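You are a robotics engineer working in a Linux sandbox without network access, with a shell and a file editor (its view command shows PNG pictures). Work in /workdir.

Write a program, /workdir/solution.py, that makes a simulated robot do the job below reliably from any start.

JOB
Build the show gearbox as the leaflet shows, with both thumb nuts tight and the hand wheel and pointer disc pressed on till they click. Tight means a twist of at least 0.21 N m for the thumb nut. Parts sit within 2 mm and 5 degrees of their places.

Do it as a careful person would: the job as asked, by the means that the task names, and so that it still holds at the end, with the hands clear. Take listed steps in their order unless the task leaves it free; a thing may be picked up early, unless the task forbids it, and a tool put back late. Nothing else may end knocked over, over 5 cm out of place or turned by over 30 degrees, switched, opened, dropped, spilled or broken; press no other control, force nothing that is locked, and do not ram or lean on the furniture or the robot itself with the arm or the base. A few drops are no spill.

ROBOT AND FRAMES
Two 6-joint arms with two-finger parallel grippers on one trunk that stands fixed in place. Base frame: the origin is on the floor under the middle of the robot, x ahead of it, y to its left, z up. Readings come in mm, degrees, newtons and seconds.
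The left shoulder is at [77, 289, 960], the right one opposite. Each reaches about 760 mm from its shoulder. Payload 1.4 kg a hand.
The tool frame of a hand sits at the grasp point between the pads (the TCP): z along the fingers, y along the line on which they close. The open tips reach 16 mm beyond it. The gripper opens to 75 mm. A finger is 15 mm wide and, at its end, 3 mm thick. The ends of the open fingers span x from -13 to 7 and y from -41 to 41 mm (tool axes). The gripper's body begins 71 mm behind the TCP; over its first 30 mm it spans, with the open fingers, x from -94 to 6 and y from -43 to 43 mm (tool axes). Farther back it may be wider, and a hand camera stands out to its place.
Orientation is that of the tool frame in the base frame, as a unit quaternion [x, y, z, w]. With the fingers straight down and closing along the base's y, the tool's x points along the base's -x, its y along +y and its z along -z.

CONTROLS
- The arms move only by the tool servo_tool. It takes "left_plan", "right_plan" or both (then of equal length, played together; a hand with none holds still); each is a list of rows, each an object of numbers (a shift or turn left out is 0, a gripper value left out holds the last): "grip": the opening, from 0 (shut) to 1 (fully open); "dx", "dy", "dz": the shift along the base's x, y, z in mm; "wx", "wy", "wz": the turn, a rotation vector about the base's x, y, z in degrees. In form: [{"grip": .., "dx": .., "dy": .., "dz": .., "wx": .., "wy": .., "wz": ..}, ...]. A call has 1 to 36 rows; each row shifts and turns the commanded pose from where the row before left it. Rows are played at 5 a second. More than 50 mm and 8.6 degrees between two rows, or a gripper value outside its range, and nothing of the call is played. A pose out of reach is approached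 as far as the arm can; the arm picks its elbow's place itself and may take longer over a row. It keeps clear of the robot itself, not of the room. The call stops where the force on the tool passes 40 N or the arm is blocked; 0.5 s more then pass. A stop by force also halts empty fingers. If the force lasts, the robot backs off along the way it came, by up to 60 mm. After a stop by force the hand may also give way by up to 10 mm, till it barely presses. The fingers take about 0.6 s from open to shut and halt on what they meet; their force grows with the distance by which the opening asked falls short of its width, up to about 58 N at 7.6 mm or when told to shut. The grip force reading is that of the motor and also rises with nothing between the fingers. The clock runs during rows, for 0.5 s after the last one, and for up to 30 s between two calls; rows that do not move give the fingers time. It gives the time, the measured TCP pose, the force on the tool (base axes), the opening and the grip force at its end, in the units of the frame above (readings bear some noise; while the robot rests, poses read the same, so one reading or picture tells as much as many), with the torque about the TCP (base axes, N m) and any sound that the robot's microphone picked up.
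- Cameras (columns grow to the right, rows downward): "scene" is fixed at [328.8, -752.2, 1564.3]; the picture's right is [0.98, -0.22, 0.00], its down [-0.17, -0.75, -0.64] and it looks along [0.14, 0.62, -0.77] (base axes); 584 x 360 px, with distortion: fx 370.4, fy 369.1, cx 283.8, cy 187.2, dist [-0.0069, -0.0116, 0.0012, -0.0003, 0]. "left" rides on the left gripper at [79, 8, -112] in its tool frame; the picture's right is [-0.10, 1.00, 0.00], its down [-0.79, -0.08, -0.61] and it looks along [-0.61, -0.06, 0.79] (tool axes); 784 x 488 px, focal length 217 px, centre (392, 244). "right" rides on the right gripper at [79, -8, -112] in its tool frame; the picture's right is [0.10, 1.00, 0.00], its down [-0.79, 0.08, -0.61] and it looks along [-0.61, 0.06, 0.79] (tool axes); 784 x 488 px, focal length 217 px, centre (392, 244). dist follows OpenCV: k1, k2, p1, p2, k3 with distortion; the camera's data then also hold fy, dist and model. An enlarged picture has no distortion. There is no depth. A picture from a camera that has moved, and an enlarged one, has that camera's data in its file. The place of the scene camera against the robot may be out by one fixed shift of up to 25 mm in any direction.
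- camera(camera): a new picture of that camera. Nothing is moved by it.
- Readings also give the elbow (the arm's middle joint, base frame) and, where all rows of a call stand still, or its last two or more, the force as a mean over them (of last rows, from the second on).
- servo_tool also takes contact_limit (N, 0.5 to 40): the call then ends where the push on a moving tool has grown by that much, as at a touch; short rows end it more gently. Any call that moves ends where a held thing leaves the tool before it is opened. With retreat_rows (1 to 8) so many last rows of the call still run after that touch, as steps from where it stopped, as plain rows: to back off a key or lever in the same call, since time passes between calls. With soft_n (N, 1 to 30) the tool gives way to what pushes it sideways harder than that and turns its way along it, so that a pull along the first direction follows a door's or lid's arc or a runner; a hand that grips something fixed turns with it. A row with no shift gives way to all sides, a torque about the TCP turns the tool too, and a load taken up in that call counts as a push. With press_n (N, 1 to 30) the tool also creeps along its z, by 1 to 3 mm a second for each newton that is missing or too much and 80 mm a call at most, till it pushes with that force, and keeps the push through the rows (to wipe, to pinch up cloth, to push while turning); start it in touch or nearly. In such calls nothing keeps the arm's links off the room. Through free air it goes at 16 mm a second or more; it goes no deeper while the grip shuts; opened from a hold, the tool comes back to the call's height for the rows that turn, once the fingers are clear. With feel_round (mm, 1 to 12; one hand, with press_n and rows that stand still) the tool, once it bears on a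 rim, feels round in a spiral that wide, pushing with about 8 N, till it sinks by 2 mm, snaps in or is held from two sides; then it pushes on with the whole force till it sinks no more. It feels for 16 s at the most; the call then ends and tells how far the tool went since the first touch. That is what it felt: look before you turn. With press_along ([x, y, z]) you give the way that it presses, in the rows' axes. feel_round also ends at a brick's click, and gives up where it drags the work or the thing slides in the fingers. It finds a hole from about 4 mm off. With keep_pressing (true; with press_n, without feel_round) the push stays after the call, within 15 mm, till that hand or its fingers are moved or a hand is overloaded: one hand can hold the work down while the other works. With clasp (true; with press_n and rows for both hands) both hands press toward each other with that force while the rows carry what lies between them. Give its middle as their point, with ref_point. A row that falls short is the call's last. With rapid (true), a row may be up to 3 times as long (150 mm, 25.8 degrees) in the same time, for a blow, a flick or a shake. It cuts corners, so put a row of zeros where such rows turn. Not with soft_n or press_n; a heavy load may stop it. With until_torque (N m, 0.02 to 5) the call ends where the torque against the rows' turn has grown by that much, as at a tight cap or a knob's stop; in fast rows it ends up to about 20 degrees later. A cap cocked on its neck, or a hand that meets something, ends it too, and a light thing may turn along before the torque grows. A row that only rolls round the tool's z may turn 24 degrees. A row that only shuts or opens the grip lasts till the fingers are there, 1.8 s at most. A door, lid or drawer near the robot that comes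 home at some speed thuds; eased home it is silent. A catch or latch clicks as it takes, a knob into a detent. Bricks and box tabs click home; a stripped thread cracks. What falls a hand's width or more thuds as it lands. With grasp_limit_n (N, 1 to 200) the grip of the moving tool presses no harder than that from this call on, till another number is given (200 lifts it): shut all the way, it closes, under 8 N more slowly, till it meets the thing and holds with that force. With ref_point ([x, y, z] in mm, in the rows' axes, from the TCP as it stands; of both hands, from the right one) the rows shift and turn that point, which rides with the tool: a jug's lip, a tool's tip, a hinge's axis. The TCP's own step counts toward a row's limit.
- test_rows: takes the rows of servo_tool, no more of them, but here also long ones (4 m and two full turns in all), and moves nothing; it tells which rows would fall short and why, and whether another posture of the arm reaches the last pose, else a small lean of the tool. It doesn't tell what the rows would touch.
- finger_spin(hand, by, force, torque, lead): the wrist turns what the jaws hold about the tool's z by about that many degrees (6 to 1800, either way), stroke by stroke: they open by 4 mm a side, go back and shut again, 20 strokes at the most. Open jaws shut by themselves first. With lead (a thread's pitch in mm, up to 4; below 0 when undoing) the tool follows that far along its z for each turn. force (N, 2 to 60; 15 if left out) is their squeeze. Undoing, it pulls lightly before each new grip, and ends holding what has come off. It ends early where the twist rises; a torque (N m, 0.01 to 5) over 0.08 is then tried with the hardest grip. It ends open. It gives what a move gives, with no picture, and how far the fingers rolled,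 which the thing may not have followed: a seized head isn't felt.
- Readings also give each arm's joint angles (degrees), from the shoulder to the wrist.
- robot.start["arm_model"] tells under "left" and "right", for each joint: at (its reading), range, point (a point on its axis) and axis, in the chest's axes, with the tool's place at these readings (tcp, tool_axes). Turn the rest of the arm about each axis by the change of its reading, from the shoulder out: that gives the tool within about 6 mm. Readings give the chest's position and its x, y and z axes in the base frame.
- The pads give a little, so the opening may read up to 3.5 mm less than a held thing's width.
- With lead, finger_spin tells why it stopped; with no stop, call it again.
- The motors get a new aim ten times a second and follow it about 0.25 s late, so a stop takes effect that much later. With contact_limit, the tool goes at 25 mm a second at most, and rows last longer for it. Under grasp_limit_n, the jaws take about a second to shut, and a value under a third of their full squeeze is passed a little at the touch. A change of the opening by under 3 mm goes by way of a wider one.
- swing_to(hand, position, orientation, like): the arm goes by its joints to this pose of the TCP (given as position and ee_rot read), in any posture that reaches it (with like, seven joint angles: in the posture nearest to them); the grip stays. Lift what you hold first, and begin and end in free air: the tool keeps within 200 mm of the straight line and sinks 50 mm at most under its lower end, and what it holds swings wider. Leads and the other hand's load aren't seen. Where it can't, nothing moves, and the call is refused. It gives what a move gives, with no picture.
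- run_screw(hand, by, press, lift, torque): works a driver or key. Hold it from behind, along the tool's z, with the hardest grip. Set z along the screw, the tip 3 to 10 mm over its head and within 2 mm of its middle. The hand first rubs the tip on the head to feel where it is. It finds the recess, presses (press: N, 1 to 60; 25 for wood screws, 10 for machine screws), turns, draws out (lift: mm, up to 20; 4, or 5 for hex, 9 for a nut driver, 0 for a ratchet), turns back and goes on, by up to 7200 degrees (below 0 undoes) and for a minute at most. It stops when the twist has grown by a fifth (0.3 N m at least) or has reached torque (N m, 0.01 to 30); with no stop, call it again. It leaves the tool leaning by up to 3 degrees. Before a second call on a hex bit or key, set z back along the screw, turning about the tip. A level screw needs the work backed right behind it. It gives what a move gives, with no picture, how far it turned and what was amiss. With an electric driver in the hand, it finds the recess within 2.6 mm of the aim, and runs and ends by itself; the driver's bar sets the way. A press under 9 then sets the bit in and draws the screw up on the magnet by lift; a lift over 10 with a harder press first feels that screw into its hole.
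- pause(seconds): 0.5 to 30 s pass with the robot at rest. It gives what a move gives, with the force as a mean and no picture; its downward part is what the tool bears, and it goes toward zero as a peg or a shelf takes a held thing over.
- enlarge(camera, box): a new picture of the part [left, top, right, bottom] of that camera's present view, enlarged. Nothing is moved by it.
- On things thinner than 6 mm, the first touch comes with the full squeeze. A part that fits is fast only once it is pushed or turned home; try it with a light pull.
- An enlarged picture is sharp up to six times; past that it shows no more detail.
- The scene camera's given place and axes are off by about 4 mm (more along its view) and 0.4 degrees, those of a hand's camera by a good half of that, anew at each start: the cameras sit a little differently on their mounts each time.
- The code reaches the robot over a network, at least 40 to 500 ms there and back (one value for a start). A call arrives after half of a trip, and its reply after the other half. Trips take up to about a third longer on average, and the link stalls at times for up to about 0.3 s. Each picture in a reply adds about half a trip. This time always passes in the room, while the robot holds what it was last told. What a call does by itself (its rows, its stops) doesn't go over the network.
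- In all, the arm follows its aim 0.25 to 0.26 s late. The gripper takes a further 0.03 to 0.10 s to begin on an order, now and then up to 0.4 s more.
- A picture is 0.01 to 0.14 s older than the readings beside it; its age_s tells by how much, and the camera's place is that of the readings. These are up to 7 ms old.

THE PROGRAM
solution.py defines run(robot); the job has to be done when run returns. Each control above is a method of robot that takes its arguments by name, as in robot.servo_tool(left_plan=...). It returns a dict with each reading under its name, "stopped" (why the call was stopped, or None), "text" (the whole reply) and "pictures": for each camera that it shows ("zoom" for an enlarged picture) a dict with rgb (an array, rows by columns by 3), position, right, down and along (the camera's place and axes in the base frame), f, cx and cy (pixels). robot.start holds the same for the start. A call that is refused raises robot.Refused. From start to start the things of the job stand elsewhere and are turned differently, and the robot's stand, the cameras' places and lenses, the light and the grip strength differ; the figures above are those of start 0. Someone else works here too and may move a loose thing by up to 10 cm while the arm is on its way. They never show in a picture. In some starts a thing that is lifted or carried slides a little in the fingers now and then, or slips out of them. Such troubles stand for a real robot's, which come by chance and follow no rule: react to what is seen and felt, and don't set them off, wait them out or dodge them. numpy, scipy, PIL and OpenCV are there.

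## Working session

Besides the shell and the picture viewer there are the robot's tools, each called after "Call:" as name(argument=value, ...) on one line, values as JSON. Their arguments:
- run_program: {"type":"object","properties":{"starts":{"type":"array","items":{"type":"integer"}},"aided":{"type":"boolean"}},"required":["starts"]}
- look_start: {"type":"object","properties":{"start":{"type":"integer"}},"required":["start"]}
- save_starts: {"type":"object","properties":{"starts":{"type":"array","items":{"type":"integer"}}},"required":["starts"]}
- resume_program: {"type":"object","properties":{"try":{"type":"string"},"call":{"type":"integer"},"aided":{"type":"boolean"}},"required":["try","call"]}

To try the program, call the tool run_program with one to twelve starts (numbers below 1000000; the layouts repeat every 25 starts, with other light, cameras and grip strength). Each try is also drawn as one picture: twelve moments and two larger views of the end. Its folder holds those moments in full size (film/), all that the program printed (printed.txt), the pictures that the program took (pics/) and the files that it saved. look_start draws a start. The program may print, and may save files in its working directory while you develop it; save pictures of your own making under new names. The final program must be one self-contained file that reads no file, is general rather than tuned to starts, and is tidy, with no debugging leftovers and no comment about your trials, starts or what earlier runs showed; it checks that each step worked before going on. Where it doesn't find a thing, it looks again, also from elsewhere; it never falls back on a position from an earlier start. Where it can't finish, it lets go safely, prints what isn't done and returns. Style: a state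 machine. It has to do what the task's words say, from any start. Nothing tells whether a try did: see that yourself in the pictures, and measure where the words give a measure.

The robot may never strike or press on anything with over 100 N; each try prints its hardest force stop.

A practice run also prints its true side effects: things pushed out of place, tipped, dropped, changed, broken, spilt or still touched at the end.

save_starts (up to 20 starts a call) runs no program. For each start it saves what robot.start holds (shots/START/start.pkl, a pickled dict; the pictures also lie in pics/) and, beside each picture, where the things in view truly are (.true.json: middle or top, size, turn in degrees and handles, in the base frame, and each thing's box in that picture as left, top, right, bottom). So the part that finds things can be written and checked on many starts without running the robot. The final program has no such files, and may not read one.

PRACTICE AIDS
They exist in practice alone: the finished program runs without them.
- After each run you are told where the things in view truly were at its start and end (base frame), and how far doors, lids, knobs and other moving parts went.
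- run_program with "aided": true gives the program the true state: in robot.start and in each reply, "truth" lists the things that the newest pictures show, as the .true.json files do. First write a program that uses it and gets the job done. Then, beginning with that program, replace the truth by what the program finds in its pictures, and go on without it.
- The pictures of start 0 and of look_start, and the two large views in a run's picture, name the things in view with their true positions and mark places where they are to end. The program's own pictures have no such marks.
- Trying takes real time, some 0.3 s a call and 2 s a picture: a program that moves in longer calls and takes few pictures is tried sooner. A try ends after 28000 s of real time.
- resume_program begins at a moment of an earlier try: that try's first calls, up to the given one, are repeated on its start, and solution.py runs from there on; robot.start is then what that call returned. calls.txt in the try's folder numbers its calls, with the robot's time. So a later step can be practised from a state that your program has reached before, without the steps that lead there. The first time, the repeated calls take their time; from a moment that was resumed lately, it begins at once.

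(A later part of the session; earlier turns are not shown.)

View /workdir/view/a.png

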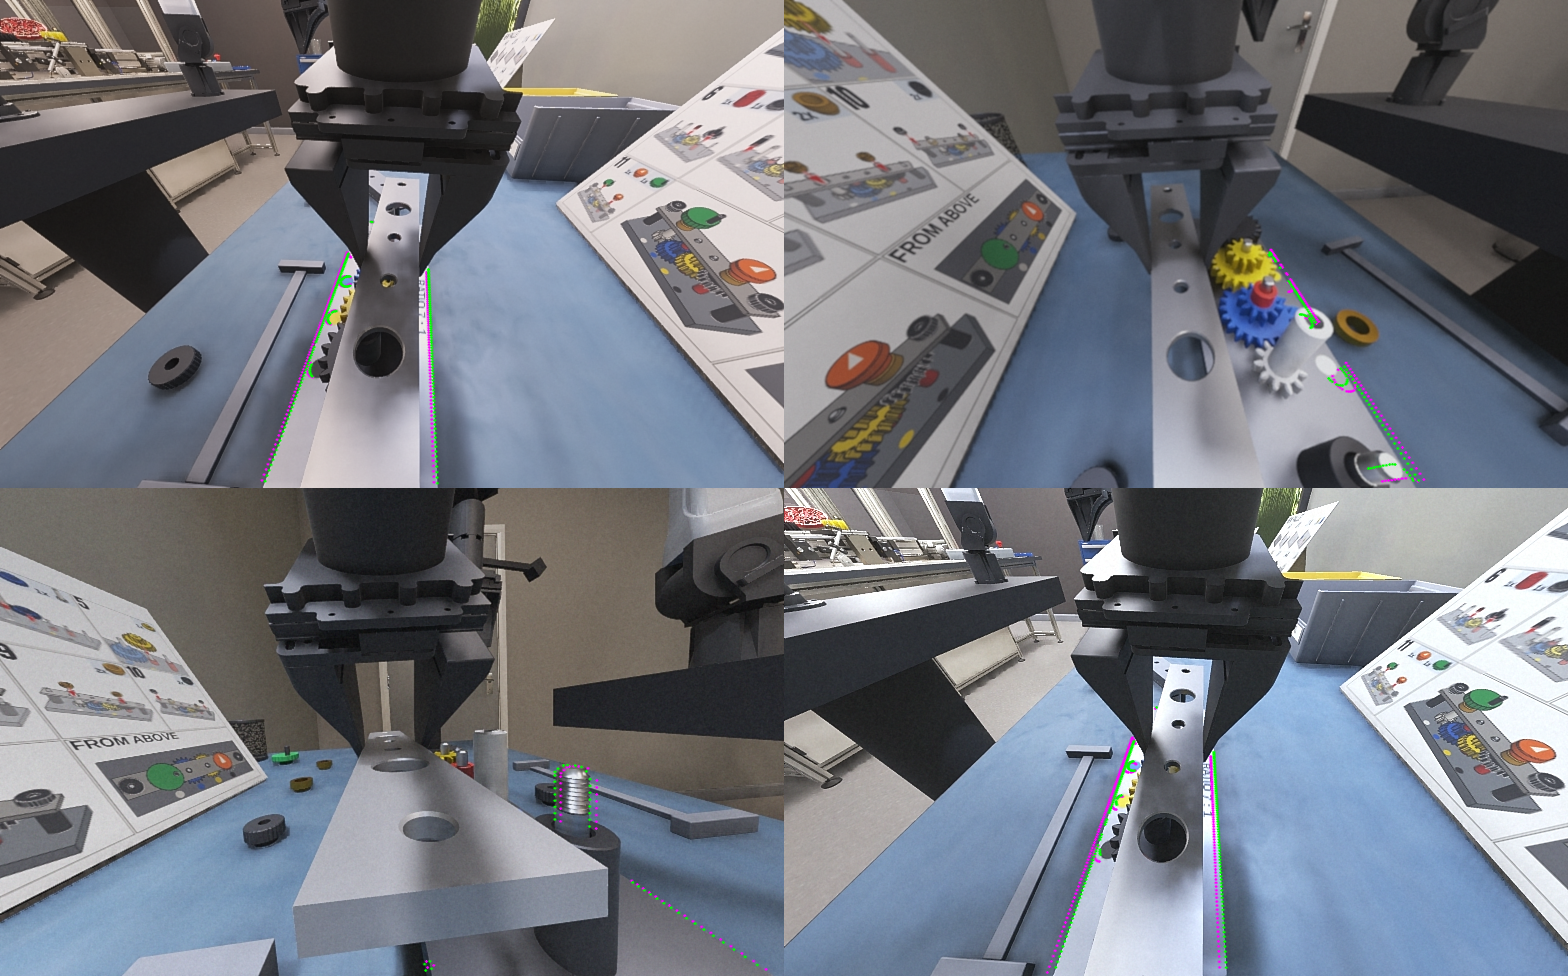

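```bash
cd /workdir && ls && wc -l src/*.py
```

```text
__pycache__
cache
pics
runs
shots
solution.py
src
start0
tools
view
  151 src/10_geometry.py
  246 src/20_arm.py
  142 src/30_calibrate.py
  117 src/40_shape.py
  112 src/45_catalogue.py
  159 src/50_fit.py
  273 src/55_find.py
  196 src/60_plan.py
  556 src/70_machine.py
    8 src/90_run.py
 1960 total
[ctx4] 8 parallel starts: 7 ended "simulator could not run" during picture processing (memory? unproven). full run ~75 min real (tighten 1100 s each). wheel: 'heard: snap' at press 10 N, seat 70. a nut got moved 60mm -> resurvey recovered.
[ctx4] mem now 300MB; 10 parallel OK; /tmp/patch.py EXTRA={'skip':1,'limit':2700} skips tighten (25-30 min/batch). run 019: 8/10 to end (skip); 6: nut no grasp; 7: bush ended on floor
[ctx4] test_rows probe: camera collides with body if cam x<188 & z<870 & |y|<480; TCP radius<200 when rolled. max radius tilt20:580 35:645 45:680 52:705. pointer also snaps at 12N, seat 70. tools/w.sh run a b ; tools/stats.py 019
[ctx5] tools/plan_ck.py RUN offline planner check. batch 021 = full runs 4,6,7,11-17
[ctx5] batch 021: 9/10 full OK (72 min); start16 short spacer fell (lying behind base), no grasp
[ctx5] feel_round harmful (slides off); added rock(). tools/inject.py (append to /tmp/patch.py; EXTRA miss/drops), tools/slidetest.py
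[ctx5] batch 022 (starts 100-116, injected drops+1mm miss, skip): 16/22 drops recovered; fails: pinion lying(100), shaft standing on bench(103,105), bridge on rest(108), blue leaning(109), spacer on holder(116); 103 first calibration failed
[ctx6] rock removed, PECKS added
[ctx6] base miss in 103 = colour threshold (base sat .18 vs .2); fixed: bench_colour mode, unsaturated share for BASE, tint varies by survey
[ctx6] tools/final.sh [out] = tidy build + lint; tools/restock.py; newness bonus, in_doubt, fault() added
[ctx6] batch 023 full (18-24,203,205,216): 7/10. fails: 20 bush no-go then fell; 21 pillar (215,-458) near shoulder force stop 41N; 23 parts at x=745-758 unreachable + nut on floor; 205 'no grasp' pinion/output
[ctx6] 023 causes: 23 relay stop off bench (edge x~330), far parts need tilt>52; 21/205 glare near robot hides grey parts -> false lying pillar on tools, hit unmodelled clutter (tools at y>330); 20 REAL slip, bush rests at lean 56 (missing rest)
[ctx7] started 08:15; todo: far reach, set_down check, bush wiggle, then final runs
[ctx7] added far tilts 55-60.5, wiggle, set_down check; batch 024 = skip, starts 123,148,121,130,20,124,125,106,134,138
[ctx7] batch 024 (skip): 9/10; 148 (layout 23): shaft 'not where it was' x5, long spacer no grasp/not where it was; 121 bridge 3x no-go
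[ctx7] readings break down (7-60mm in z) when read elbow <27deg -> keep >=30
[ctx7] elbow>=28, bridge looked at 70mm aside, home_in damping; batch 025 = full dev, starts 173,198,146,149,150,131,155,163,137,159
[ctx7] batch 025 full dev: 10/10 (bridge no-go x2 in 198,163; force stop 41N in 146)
```

```bash
cd /workdir && cat src/70_machine.py
```

```text
# ---------------------------------------------------------------- the state machine

# Poses of the left hand from which the bench is surveyed: x, y, z, heading and tilt. The right hand mirrors them.
SURVEY = ((300, 470, 930, 20, 0), (430, 450, 920, 5, 18), (330, 400, 910, -45, 8), (480, 320, 925, -10, 17),
          (310, 290, 885, 5, 30), (260, 210, 930, -55, 0), (390, 170, 880, 20, 20), (560, 160, 920, -15, 35),
          (290, 80, 930, 0, 0), (390, 30, 870, -50, 32), (350, -30, 905, -15, 15), (530, -40, 890, -30, 42))
SURVEY_CHANGES = ((0, 0, 0, 0, 0), (0, 30, 10, -15, 3), (-10, -20, 0, 15, 3))
FINGERTIPS = block((-15, 12), (-47, 47), (-25, 24))
LANDMARKS = [BASE, BRIDGE, SHORT, SHORT, LONG, BUSH, BUSH, POINTER]
PECKS = ((0, 0, 0), (0, 0, 0), (1.1, 0, 4), (-0.55, 0.95, -4), (-0.55, -0.95, 0))  # x, y and a gear's spin
TIGHT = 0.35       # N m beyond the wrist's own friction
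MOST_SETBACKS = 8  # in one step


class Builder:
    """Each state is a method that does its work, checks it and returns the next state."""

    def __init__(self, robot):
        self.arms = [Arm(robot, side) for side in ("left", "right")]
        self.arm, self.steps, self.things, self.bench = self.arms[0], list(STEPS), [], Bench()
        self.part = self.plan = self.hold = None
        self.surveys = self.setbacks = 0
        self.calibrated = self.fastened = self.in_doubt = False

    @property
    def step(self):
        return self.steps[0]

    @property
    def idle_arm(self):
        return self.arms[1 - self.arms.index(self.arm)]

    @property
    def others(self):
        return [thing for thing in self.things if thing is not self.part]

    @property
    def base(self):
        return self.known(BASE)

    def known(self, kind):
        return next((thing for thing in self.things if thing.kind is kind), None)

    def loose(self, kind):
        return [thing for thing in self.things if thing.kind is kind and not thing.placed]

    def terrain(self):
        return Terrain(self.things if self.hold is None else self.others, self.bench)

    def setback(self, trouble, state):
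        print(f"{(self.part or self.step).kind.name}: {trouble}")
        note("SETBACK", self.step.kind.name, trouble)  # dev
        self.setbacks += 1
        return state if self.setbacks <= MOST_SETBACKS else self.put_aside

    def fault(self, error):
        """After a refused call or a fit that has no solution: empties the hand and begins the step again."""
        if not self.steps or self.setbacks > 2 * MOST_SETBACKS:
            return self.report
        return self.setback(error, self.put_aside)

    # Going places.

    def go_above(self, arm, tool, opening=None):
        """Takes a hand, with what it holds, over everything to a safe height above a pose."""
        terrain, points = self.terrain(), hand_skin(arm.opening)
        if opening is not None:
            points = np.r_[points, hand_skin(opening), hand_skin((opening + arm.opening) / 2)]
        if self.hold is not None and arm is self.arm:
            points = np.r_[points, apply(self.hold, self.part.kind.skin)]
        route = terrain.route(arm, terrain.above(tool, points), points)
        if opening is not None and route[0][2, 3] > arm.tool[2, 3] + 8:
            arm.move(route[0], stride=15)
        return arm.move(*route, stride=33, settle=2, opening=opening)

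    def park(self, arm):
        """Takes an arm aside, to where its camera sees the base past its fingers."""
        place = np.array([270, 440 * arm.outward, 950])
        yaw = heading(self.base.middle - place) + 55 * arm.outward if self.base else 0
        goal = pose(place, hand_rotation(yaw, 5))
        for _ in range(3):
            if norm(difference(goal, arm.tool)) > 25:
                self.go_above(arm, goal, 8)

    def withdraw(self):
        """Lifts the hand straight out from between things."""
        arm, points = self.arm, hand_skin(self.arm.opening)
        if self.hold is not None:
            points = np.r_[points, apply(self.hold, self.part.kind.skin)]
        arm.move(arm.within_reach(self.terrain().above(arm.tool, points)), stride=8, settle=2)

    def let_go(self):
        self.arm.relax()
        self.arm.grip(self.part.kind.width + 6)
        self.hold = None
        self.withdraw()

    # Finding the parts.

    def survey(self):
        """Photographs the bench with both hands and takes stock; the first time, it calibrates the arms too."""
        views, change = [], SURVEY_CHANGES[self.surveys % len(SURVEY_CHANGES)]
        self.surveys, self.in_doubt = self.surveys + 1, False
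        self.park(self.arm)
        self.park(self.idle_arm)
        for arm in self.arms:
            own, fingertips = [], []
            for k, (x, y, z, yaw, tilt) in enumerate(np.add(SURVEY, change)):
                self.go_above(arm, pose([x, y * arm.outward, z], hand_rotation(yaw * arm.outward, tilt)), FULL_OPENING)
                own.append(arm.look())
                if k % 3 == 2 and not self.calibrated:
                    fingertips.append(arm.look(apply(arm.tool, FINGERTIPS)))
            self.park(arm)
            if fingertips:
                calibrate_mount(arm, own, fingertips)
            arm.bench_colour = bench_colour(own)
            views += own
        if not self.calibrated:
            self.calibrated = self.calibrate(views)
            if not self.calibrated:
                self.things = []
                for arm in self.arms:
                    arm.errors = ERROR_MEAN
                return self.setback("the base and the kit aren't made out", self.survey)
        self.take_stock(views)
        note("found", *(f"{t.kind.name} {t.middle.round()} {t.merit:.2f};" for t in self.things if not t.placed))  # dev
        keep_views(views, self)  # dev
        return self.choose

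    def calibrate(self, views):
        if not calibrate_by_spots(self.arms, views):
            return False
        calibrate_by_things(self.arms, views, find(Mosaic(views, 12), LANDMARKS, [], 9), (4, 3, 2, 1.2))
        self.things = find(Mosaic(views, 17), [BASE, BRIDGE, FULL_HOLDER], [])
        self.things += find(Mosaic(views, 9), [kind for kind in self.missing() if not kind.raised], self.things)
        if not self.base or len(self.things) < 10:
            return False
        calibrate_by_things(self.arms, views, self.things, (2, 1.2, 0.7, 0.7))
        note("errors", *(f"{a.errors} {a.mount_shift}" for a in self.arms))  # dev
        self.bench.outline(Mosaic(views, 0))
        self.base.placed = True
        if holder := self.known(FULL_HOLDER):
            holder.kind = HOLDER
        if bridge := self.known(BRIDGE):
            self.things.append(Thing(REST, standing(bridge.frame)))
        return True

    def missing(self):
        """The kinds of the parts that are still to be put on and whose whereabouts aren't known."""
        needed = [step.kind for step in self.steps if step.action != "tighten"]
        return [kind for kind in dict.fromkeys(needed) for _ in range(needed.count(kind) - len(self.loose(kind)))]

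    def shift_assembly(self, frame):
        motion = frame @ inverse(self.base.frame)
        for thing in self.things:
            if thing.placed:
                thing.frame = motion @ thing.frame

    def take_stock(self, views):
        """Forgets the things that have gone from their places and seeks all that are missing."""
        base, mosaic = self.base, Mosaic(views, 9)
        note("stock", *(f"{t.kind.name} {support_for(t, views, self.things):.2f};" for t in self.things if not t.placed or t is base))  # dev
        self.things = [thing for thing in self.things
                       if thing.placed or thing.kind is REST or support_for(thing, views, self.things) > SEEN]
        if support_for(base, views, self.things) < SEEN:
            for found in find(mosaic, [BASE], [thing for thing in self.things if not thing.placed]):
                self.shift_assembly(min(spun(BASE, found.frame, 180), key=lambda frame: abs(self.spin_of(frame))))
        if not self.known(HOLDER):
            self.things += find(mosaic, [HOLDER], self.things)
        for holder, x in itertools.product(self.loose(HOLDER), SHAFTS):
            shaft = Thing(SHAFT, standing(holder.frame @ pose([x, 0, 0]), SHAFT.raised))
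            if (SHAFT in self.missing() and not any(overlap(shaft, other) for other in self.loose(SHAFT))
                    and support_for(shaft, views, self.things) > SEEN):
                self.things.append(shaft)
        known = [thing for thing in self.things if thing.kind is not REST]
        self.things += find_strays(mosaic, self.missing(), known, self.bench.free)
        self.bench.account_for(self.things)
        for bridge, rest in zip(self.loose(BRIDGE), self.loose(REST)):
            if bridge.frame[2, 3] > BENCH + BRIDGE.raised / 2:
                rest.frame = standing(bridge.frame)
        if self.step.kind in self.missing():
            seat, half = self.seat(), (self.step.entry - self.step.seat) / 2
            views = views_of(views, seat[:3, 3], 8)
            fit = locate(self.step.kind, shifted(seat, half * UP), views, 1, half, self.things)
            note("on its axis", difference(fit.frame, seat), fit.support)  # dev
            if fit.support > SEEN and self.on_axis(fit.frame):
                self.things.append(Thing(self.step.kind, fit.frame))

    # Picking a part up.

    def place(self, step, spin=0.0):
        return self.base.frame @ pose([step.x, 0, step.seat], turn(spin * UP))

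    def seat(self, spin=0.0):
        """The pose in which the step's part belongs, at the spin nearest to this one that fits what is built."""
        kind = self.step.kind
        if kind is BRIDGE:
            spin -= wrap(spin, 180)
        if kind in DRIVEN_BY:
            spin -= wrap(spin + self.spin_of(self.known(DRIVEN_BY[kind]).frame) * 11 / 21, 360 / 21)
        return self.place(self.step, spin)

    def spin_of(self, frame):
        return heading(self.base.frame[:3, :3].T @ frame[:3, 0])

    def on_axis(self, frame):
        """Whether a part at this pose is already on the step's pin or in its hole."""
        x, y, z = apply(inverse(self.base.frame), frame[:3, 3])
        return np.hypot(x - self.step.x, y) < 3 and self.step.seat - 3 < z < self.step.entry and lean_of(frame) < 10

    def parts_by_ease(self):
        """The loose parts that suit this step, first the one that leaves the least stretching for all of them."""
        kind = self.step.kind
        if begun := [part for part in self.loose(kind) if self.on_axis(part.frame)]:
            return begun
        places = [apply(self.base.frame, [step.x, 0, 0]) for step in self.steps
                  if (step.kind, step.action) == (kind, self.step.action)]

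        def stretching(parts):
            return sum(min(norm(part.middle - arm.foot) ** 6 + norm(place - arm.foot) ** 6 for arm in self.arms)
                       for part, place in zip(parts, places))

        return dict.fromkeys(parts[0] for parts in sorted(itertools.permutations(self.loose(kind)), key=stretching))

    def early_fetches(self):
        """Far parts that the gearbox would cut off by the time of their turn, with plans to bring them nearer."""
        for kind, k in {step.kind: k for k, step in enumerate(self.steps) if step.action != "tighten"}.items():
            built = [Thing(step.kind, self.place(step)) for step in self.steps[:k]]
            used_up = {step.kind for step in self.steps[:k]}
            left = [thing for thing in self.things if thing.placed or thing.kind not in used_up | {kind}]
            for part in self.loose(kind):
                if k and min(norm((part.middle - arm.foot)[:2]) for arm in self.arms) > 550:
                    later = Planner(self.arms, kind, Terrain(built + left, self.bench))
                    if not later.can_pick(part.frame, 9):
                        stops = [stops for stops in later.stops(part.frame) if later.can_pick(stops[0], 3)]
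                        stops.sort(key=lambda stops: norm(stops[0][:3, 3] - self.base.middle))
                        plan = self.planner(part).move(part.frame, sum(stops[:5], []))
                        yield replace(plan, to_seat=False), part

    def planner(self, part):
        others = [thing for thing in self.things if thing is not part]
        return Planner(self.arms, part.kind, Terrain(others, self.bench))

    def best_plan(self):
        for plan, part in self.early_fetches():
            if plan.cost < 40:
                return plan, part
        step, best = self.step, (Plan(), None)
        seats = spun(step.kind, self.seat(), 180 if step.kind is BRIDGE else 15)
        for part in self.parts_by_ease():
            if best[0].cost > 10:
                plan = self.planner(part).toward(part.frame, [part.frame] if self.on_axis(part.frame) else seats,
                                                 step.entry - step.seat + 25)
                best = (plan, part) if plan < best[0] else best
        return best

    def choose(self):
        """Picks the part to move next, and the arm and grasp for it."""
        checkpoint(self)  # dev
        self.part = None
        if not self.steps or self.setbacks > MOST_SETBACKS:
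            return self.finish
        if self.in_doubt:
            return self.survey
        if self.step.action == "tighten":
            return self.tighten
        if not self.loose(self.step.kind):
            return self.setback("not found", self.survey)
        self.plan, self.part = self.best_plan()
        if not self.part:
            self.things = [thing for thing in self.things if thing not in self.loose(self.step.kind)]
            return self.setback("no grasp reaches it", self.survey)
        self.arm, self.part.frame = self.plan.arm, self.plan.source
        note("plan", self.part.kind.name, self.part.middle, self.arm.side, *(np.array(hand_angles(f @ inverse(self.plan.hold))) for f in (self.plan.source, self.plan.target)), self.plan.cost, "" if self.plan.to_seat else ("RELAY", self.plan.target[:3, 3], lean_of(self.plan.target)))  # dev
        return self.approach

    def approach(self):
        """Goes over the part and checks that it is still there."""
        part, arm, shape = self.part, self.arm, self.part.kind.shape
        self.park(self.idle_arm)
        if not self.go_above(arm, part.frame @ inverse(self.plan.hold), min(part.kind.width + 30, FULL_OPENING)):
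            return self.give_up_grasp()
        view, hiding = arm.look(part.box(10)), in_the_way(self.others)
        fit = search(shape, [part.frame], [view], box_grid(0.5, 4, 0), hiding)
        fit = refine(shape, fit.frame, [view], spread(1.0, 0.4, 1.0 if part.kind is SHAFT else 0.2, 3), hiding,
                     part.frame, shape.middle)
        note("hover", difference(fit.frame, part.frame), fit.support)  # dev
        sketch("hover", [view], [(shape, fit.frame)], hiding)  # dev
        if fit.support < SEEN:
            self.things.remove(part)
            return self.setback("not where it was", self.survey)
        part.frame = fit.frame
        return self.grasp

    def holding(self):
        return -4.5 < self.arm.opening - self.part.kind.width < 2

    def give_up_grasp(self):
        self.arm.barred.append(self.part.frame @ inverse(self.plan.hold))
        self.arm.relax()
        self.withdraw()
        return self.setback("the hand doesn't get there", self.choose if self.setbacks % 2 == 0 else self.survey)

    def grasp(self):
        part, arm = self.part, self.arm
        arm.grip(part.kind.width + 12)
        if not arm.home_in(part.frame @ inverse(self.plan.hold), PAD, 1.2):
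            return self.give_up_grasp()
        hold = inverse(arm.tool) @ part.frame  # dev
        arm.grip(0)
        note("grasp", arm.opening, arm.reply[arm.side + "_grasp_force"], arm.force, difference(inverse(arm.tool) @ part.frame, hold))  # dev
        if not self.holding():
            return self.lost
        hold = inverse(arm.tool) @ part.frame
        self.hold = shifted(hold, [0, -apply(hold, part.kind.tips * UP)[1], 0])
        if self.plan.to_seat:
            self.plan.target = self.seat(self.spin_of(self.plan.target))
        return self.insert if self.plan.to_seat and self.on_axis(part.frame) else self.carry

    def carry(self):
        """Takes the part above its target; the bridge stops beside it, where it doesn't hide the base."""
        arm, aside = self.arm, 70 * self.base.frame[:3, 1] * (self.part.kind is BRIDGE)
        arrived = arm.rise(26, stride=7) and self.go_above(arm, shifted(self.tool_for(self.depth()), aside))
        note("carried", arm.opening, arm.force, self.offset())  # dev
        if not self.holding():
            return self.lost
        return self.align if arrived else self.setback("the way with it is barred", self.put_aside)

    def lost(self):
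        self.let_go()
        self.things.remove(self.part)
        return self.setback("it isn't in the fingers", self.survey)

    # Putting it in.

    def depth(self):
        return self.step.entry - self.step.seat if self.plan.to_seat else 0.0

    def tool_for(self, height):
        """The tool pose that holds the part at this height above its target."""
        return shifted(self.plan.target, height * UP) @ inverse(self.hold)

    def offset(self):
        return (self.arm.tool @ self.hold - self.plan.target)[:3, 3]

    def register(self, views, hand):
        """Where these views of one camera show the base."""
        base, pivot = self.base, [self.step.x, 0, self.step.entry]
        hiding = in_the_way([thing for thing in self.things if thing is not base], hand)
        fit = search(BASE.shape, [base.frame], views, box_grid(1, 4, 0), hiding, 0.7)
        fit = refine(BASE.shape, fit.frame, views, spread(1.3, 0.6, 0.12, 0.3), hiding, standing(base.frame), pivot,
                     (2, 1.2, 0.7, 0.4), discord=0.01)
        note("register", views[0].arm.side, apply(fit.frame, pivot) - apply(base.frame, pivot), difference(fit.frame, base.frame)[3:], fit.support)  # dev
        return fit if fit.support > 0.8 * SEEN else Fit(base.frame)

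    def inspect(self):
        """Pictures of the part from both hands, set true against the base, and what may hide the part in them."""
        arm, box = self.arm, self.part.box(12)
        whole, close = arm.look(), arm.look(box)
        across = self.idle_arm.look(np.r_[self.base.box(5), box])
        keep_views([whole, close, across], self, f"in{_D.n:04d}")  # dev
        hand = hand_bodies(close.tool, arm.opening)
        near = self.register([whole, close], hand)
        self.shift_assembly(near.frame)
        far = self.register([across], hand)
        across.frame = near.frame @ inverse(far.frame) @ across.frame
        self.in_doubt |= max(near.support, far.support) < SEEN
        return [close, across], in_the_way(self.others, hand)

    def align(self):
        """Measures how the part sits in the fingers, where it may have slid or swung."""
        part, shape = self.part, self.part.kind.shape
        part.frame = self.arm.tool @ self.hold
        views, hiding = self.inspect()
        if self.in_doubt:
            return self.setback("the base isn't where it was", self.put_aside)
        tool, pivot = views[0].tool, apply(inverse(self.hold), PAD)
        expected = tool @ self.hold
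        near = search(shape, [expected], views, box_grid(0.6, 1.8, 1.8), hiding).frame
        fit = refine(shape, near, views, spread(0.8, 1.0, 0.7, 2), hiding, expected, pivot)
        first = fit  # dev
        for reach in (3, 6, 12):
            swung = [tool @ turn_about(PAD, swing) @ self.hold for swing in grid(([0, 3, 0], 2 * reach // 3))]
            far = search(shape, swung, views, grid((tool[:3, 0], reach), (tool[:3, 2], reach)), hiding, 0.5).frame
            slid = refine(shape, far, views, spread(2, 2, 3, 3), hiding, pivot=pivot, reaches=(2, 1.2, 0.7, 0.4))
            if slid.support > fit.support + 0.04 and slid.evidence > 1.05 * fit.evidence:
                fit = slid
        note("in hand", difference(first.frame, expected), first.support, "slid", difference(fit.frame, expected), fit.support)  # dev
        sketch("hand", views, [(shape, fit.frame), (BASE.shape, self.base.frame)], hiding)  # dev
        if fit.support < 0.8 * SEEN:
            return self.setback("not made out in the fingers", self.put_aside)
        self.hold = inverse(tool) @ fit.frame
        if self.plan.to_seat:
            self.plan.target = self.seat(self.spin_of(fit.frame))
        if norm(self.offset()[:2]) > 15:
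            self.go_above(self.arm, self.tool_for(self.depth()))
        return self.insert if self.plan.to_seat else self.set_down

    def lower(self, line):
        """Lowers the held part toward a tool pose till it bears on something; gives its height then."""
        arm = self.arm
        while (height := self.offset()[2]) > -8 and not arm.bearing and self.holding():
            if not arm.steer(line, 5.5 if height > self.depth() - 3 else np.clip(height - 6, 5, 14)):
                break
            note("down", self.offset(), arm.force, arm.strain[:3])  # dev
        note("lowered", self.offset()[2], self.depth())  # dev
        return self.offset()[2]

    def insert(self):
        """Feeds the part onto its pin or into its hole; where it catches, it is lifted and tried a little aside."""
        arm, foot, depth = self.arm, self.hold[:3, 3], self.depth()
        height, home = min(depth, self.offset()[2]), 4 if self.step.action == "press on" else 2
        for attempt, (x, y, spin) in enumerate(PECKS):
            peck = np.array([x, y, height + 3.5, 0, 0, spin * (self.part.kind in DRIVEN_BY)])
            line = nudged(self.plan.target, peck) @ inverse(self.hold)
            if attempt:
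                arm.rise(14, stride=7)
            if height >= home:
                arm.home_in(line, foot, 0.9)
            arm.strain = STILL
            height = self.lower(line)
            if home <= height < depth - 5 and self.holding():
                arm.wiggle()
                note("wiggled", self.offset(), arm.force, arm.strain[:3])  # dev
                height = self.lower(line)
            if not self.holding():
                return self.release
            astray = height >= depth + 3 or norm(self.offset()[:2]) > 6
            if height < home and not astray:
                return self.press_on if self.step.action == "press on" else self.release
            arm.relax()
            if astray:
                break
        if height < depth - 5 and not astray and self.setbacks % 2:
            return self.release
        self.withdraw()
        return self.setback("it doesn't go in", self.carry)

    def press_on(self):
        """Presses the part onto its sleeve, harder and harder, till it clicks."""
        arm = self.arm
        arm.clicked = False
        for force in (12, 20, 30):
            arm.press(force)
            note("press", force, self.offset(), arm.force, lean_of(arm.tool @ self.hold))  # dev
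            if arm.clicked:
                break
        self.fastened = True
        return self.release

    def release(self):
        self.part.frame = self.arm.tool @ self.hold
        self.let_go()
        return self.verify

    def tighten(self):
        """Runs a nut down its stud, stroke by stroke, till it stands against a firm twist."""
        self.part = nut = min((thing for thing in self.things if thing.kind is NUT and thing.placed),
                              key=lambda thing: norm(thing.middle - self.seat()[:3, 3]))
        self.arm, poses = self.planner(nut).stroke(self.seat())
        arm, gap, drags = self.arm, max(nut.frame[2, 3] - self.seat()[2, 3], 0), []
        note("strokes", arm.side, len(poses), np.array(hand_angles(poses[0])), gap)  # dev
        self.park(self.idle_arm)
        if len(poses) < 4 or not self.go_above(arm, poses[0], NUT.width + 12):
            return self.setback("no hand can turn it", self.survey)
        lead = THREAD_PITCH * (arm.yaw_at(poses[0]) - arm.yaw_at(poses[-1])) / 360
        for k in range(int((gap + 1.5) / lead)):
            stroke = [shifted(tool, max(gap - k * lead, 1) * UP) for tool in poses]
            if k:
                arm.relax()
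                arm.grip(NUT.width + 12)
                arm.move(*(tool for tool in stroke[::-1] if arm.yaw_at(tool) > arm.yaw_at(arm.tool)), swing=8.5)
            arm.home_in(stroke[0], PAD, 2.0)
            arm.grip(0)
            arm.strain = STILL
            if not self.holding():
                break
            if arm.move(*(shifted(tool, -2 * UP) for tool in stroke[1:]), swing=8.5, until_torque=0.2):
                drags.append(arm.twist)
                note("stroke", k, arm.twist, arm.force, arm.strain)  # dev
            elif self.resists(TIGHT + (np.clip(np.median(drags), 0, 0.25) if drags else 0.1), stroke[-1]):
                self.fastened = True
                break
        nut.frame = self.seat()
        self.let_go()
        return self.verify

    def resists(self, twist, end):
        """Turns the held nut on slowly toward the stroke's end; True once it has stood twice against this twist."""
        arm, firm = self.arm, 0
        for _ in range(min(int(arm.yaw_at(arm.tool) - arm.yaw_at(end)) // 3, 14)):
            arm.move(turn_about(self.part.middle, (-0.5 if arm.twist > twist else -3) * UP) @ arm.tool, settle=2)
            note("twist", arm.twist, twist, arm.strain[5], arm.yaw_at(arm.tool))  # dev
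            firm = firm + 1 if arm.twist > twist else 0
            if firm == 2:
                return True
        return False

    def verify(self):
        """Looks whether the part sits at its place now that it is let go."""
        part, shape = self.part, self.part.kind.shape
        part.placed, part.frame = True, self.place(self.step, self.spin_of(part.frame))
        views, hiding = self.inspect()
        heights = np.arange(0, self.step.entry - self.step.seat, 0.5)[:, None] * UP
        fit = search(shape, [part.frame], views, heights, hiding)
        fit = refine(shape, fit.frame, views, spread(0.6, 1, 0.7, 4), hiding, reaches=(1.6, 1.2, 0.7, 0.4))
        gap = fit.frame[2, 3] - part.frame[2, 3]
        note("verify", difference(fit.frame, part.frame), fit.support)  # dev
        sketch("verify", views, [(shape, fit.frame)], hiding)  # dev
        part.frame = fit.frame
        if fit.support > SEEN and gap < 1.8 and (self.fastened or self.step.action == "fit"):
            self.steps, self.setbacks, self.fastened = self.steps[1:], 0, False
            return self.choose
        part.placed = self.step.action == "tighten"
        if fit.support > SEEN or part.placed:
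            return self.setback("not home yet", self.choose)
        self.things.remove(part)
        return self.setback("not at its place", self.survey)

    # Putting things aside, and the end.

    def set_down(self):
        """Lowers the part onto the bench, and lets go once something bears it."""
        arm = self.arm
        arm.home_in(self.tool_for(5), PAD, 3.0)
        arm.strain = STILL
        height = self.lower(arm.tool)
        if not self.holding():
            return self.lost
        if height < -7 and self.setbacks < 2 * MOST_SETBACKS:
            self.bench.free &= norm(Mosaic.SPOTS - self.plan.target[:2, 3]) > 50
            self.withdraw()
            return self.setback("nothing bears it there", self.put_aside)
        self.part.frame = shifted(self.plan.target, self.offset() * [1, 1, 0])
        self.let_go()
        return self.choose

    def put_aside(self):
        """Sets whatever the hand holds down on a free spot of the bench, or else where it came from."""
        self.in_doubt = True
        if self.hold is None:
            return self.choose
        planner = self.planner(self.part)
        plan = planner.delivery(self.arm, self.hold, sum(planner.stops(self.plan.source), []), 50)
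        self.plan = replace(self.plan, target=plan.target if plan.arm else self.plan.source, to_seat=False)
        self.go_above(self.arm, self.tool_for(0))
        return self.set_down

    def finish(self):
        self.park(self.arm)
        self.park(self.idle_arm)
        return self.report

    def report(self):
        left = ", ".join(f"{step.action} the {step.kind.name}" for step in self.steps)
        print(f"Not done: {left}." if left else "The gearbox is built.")
```

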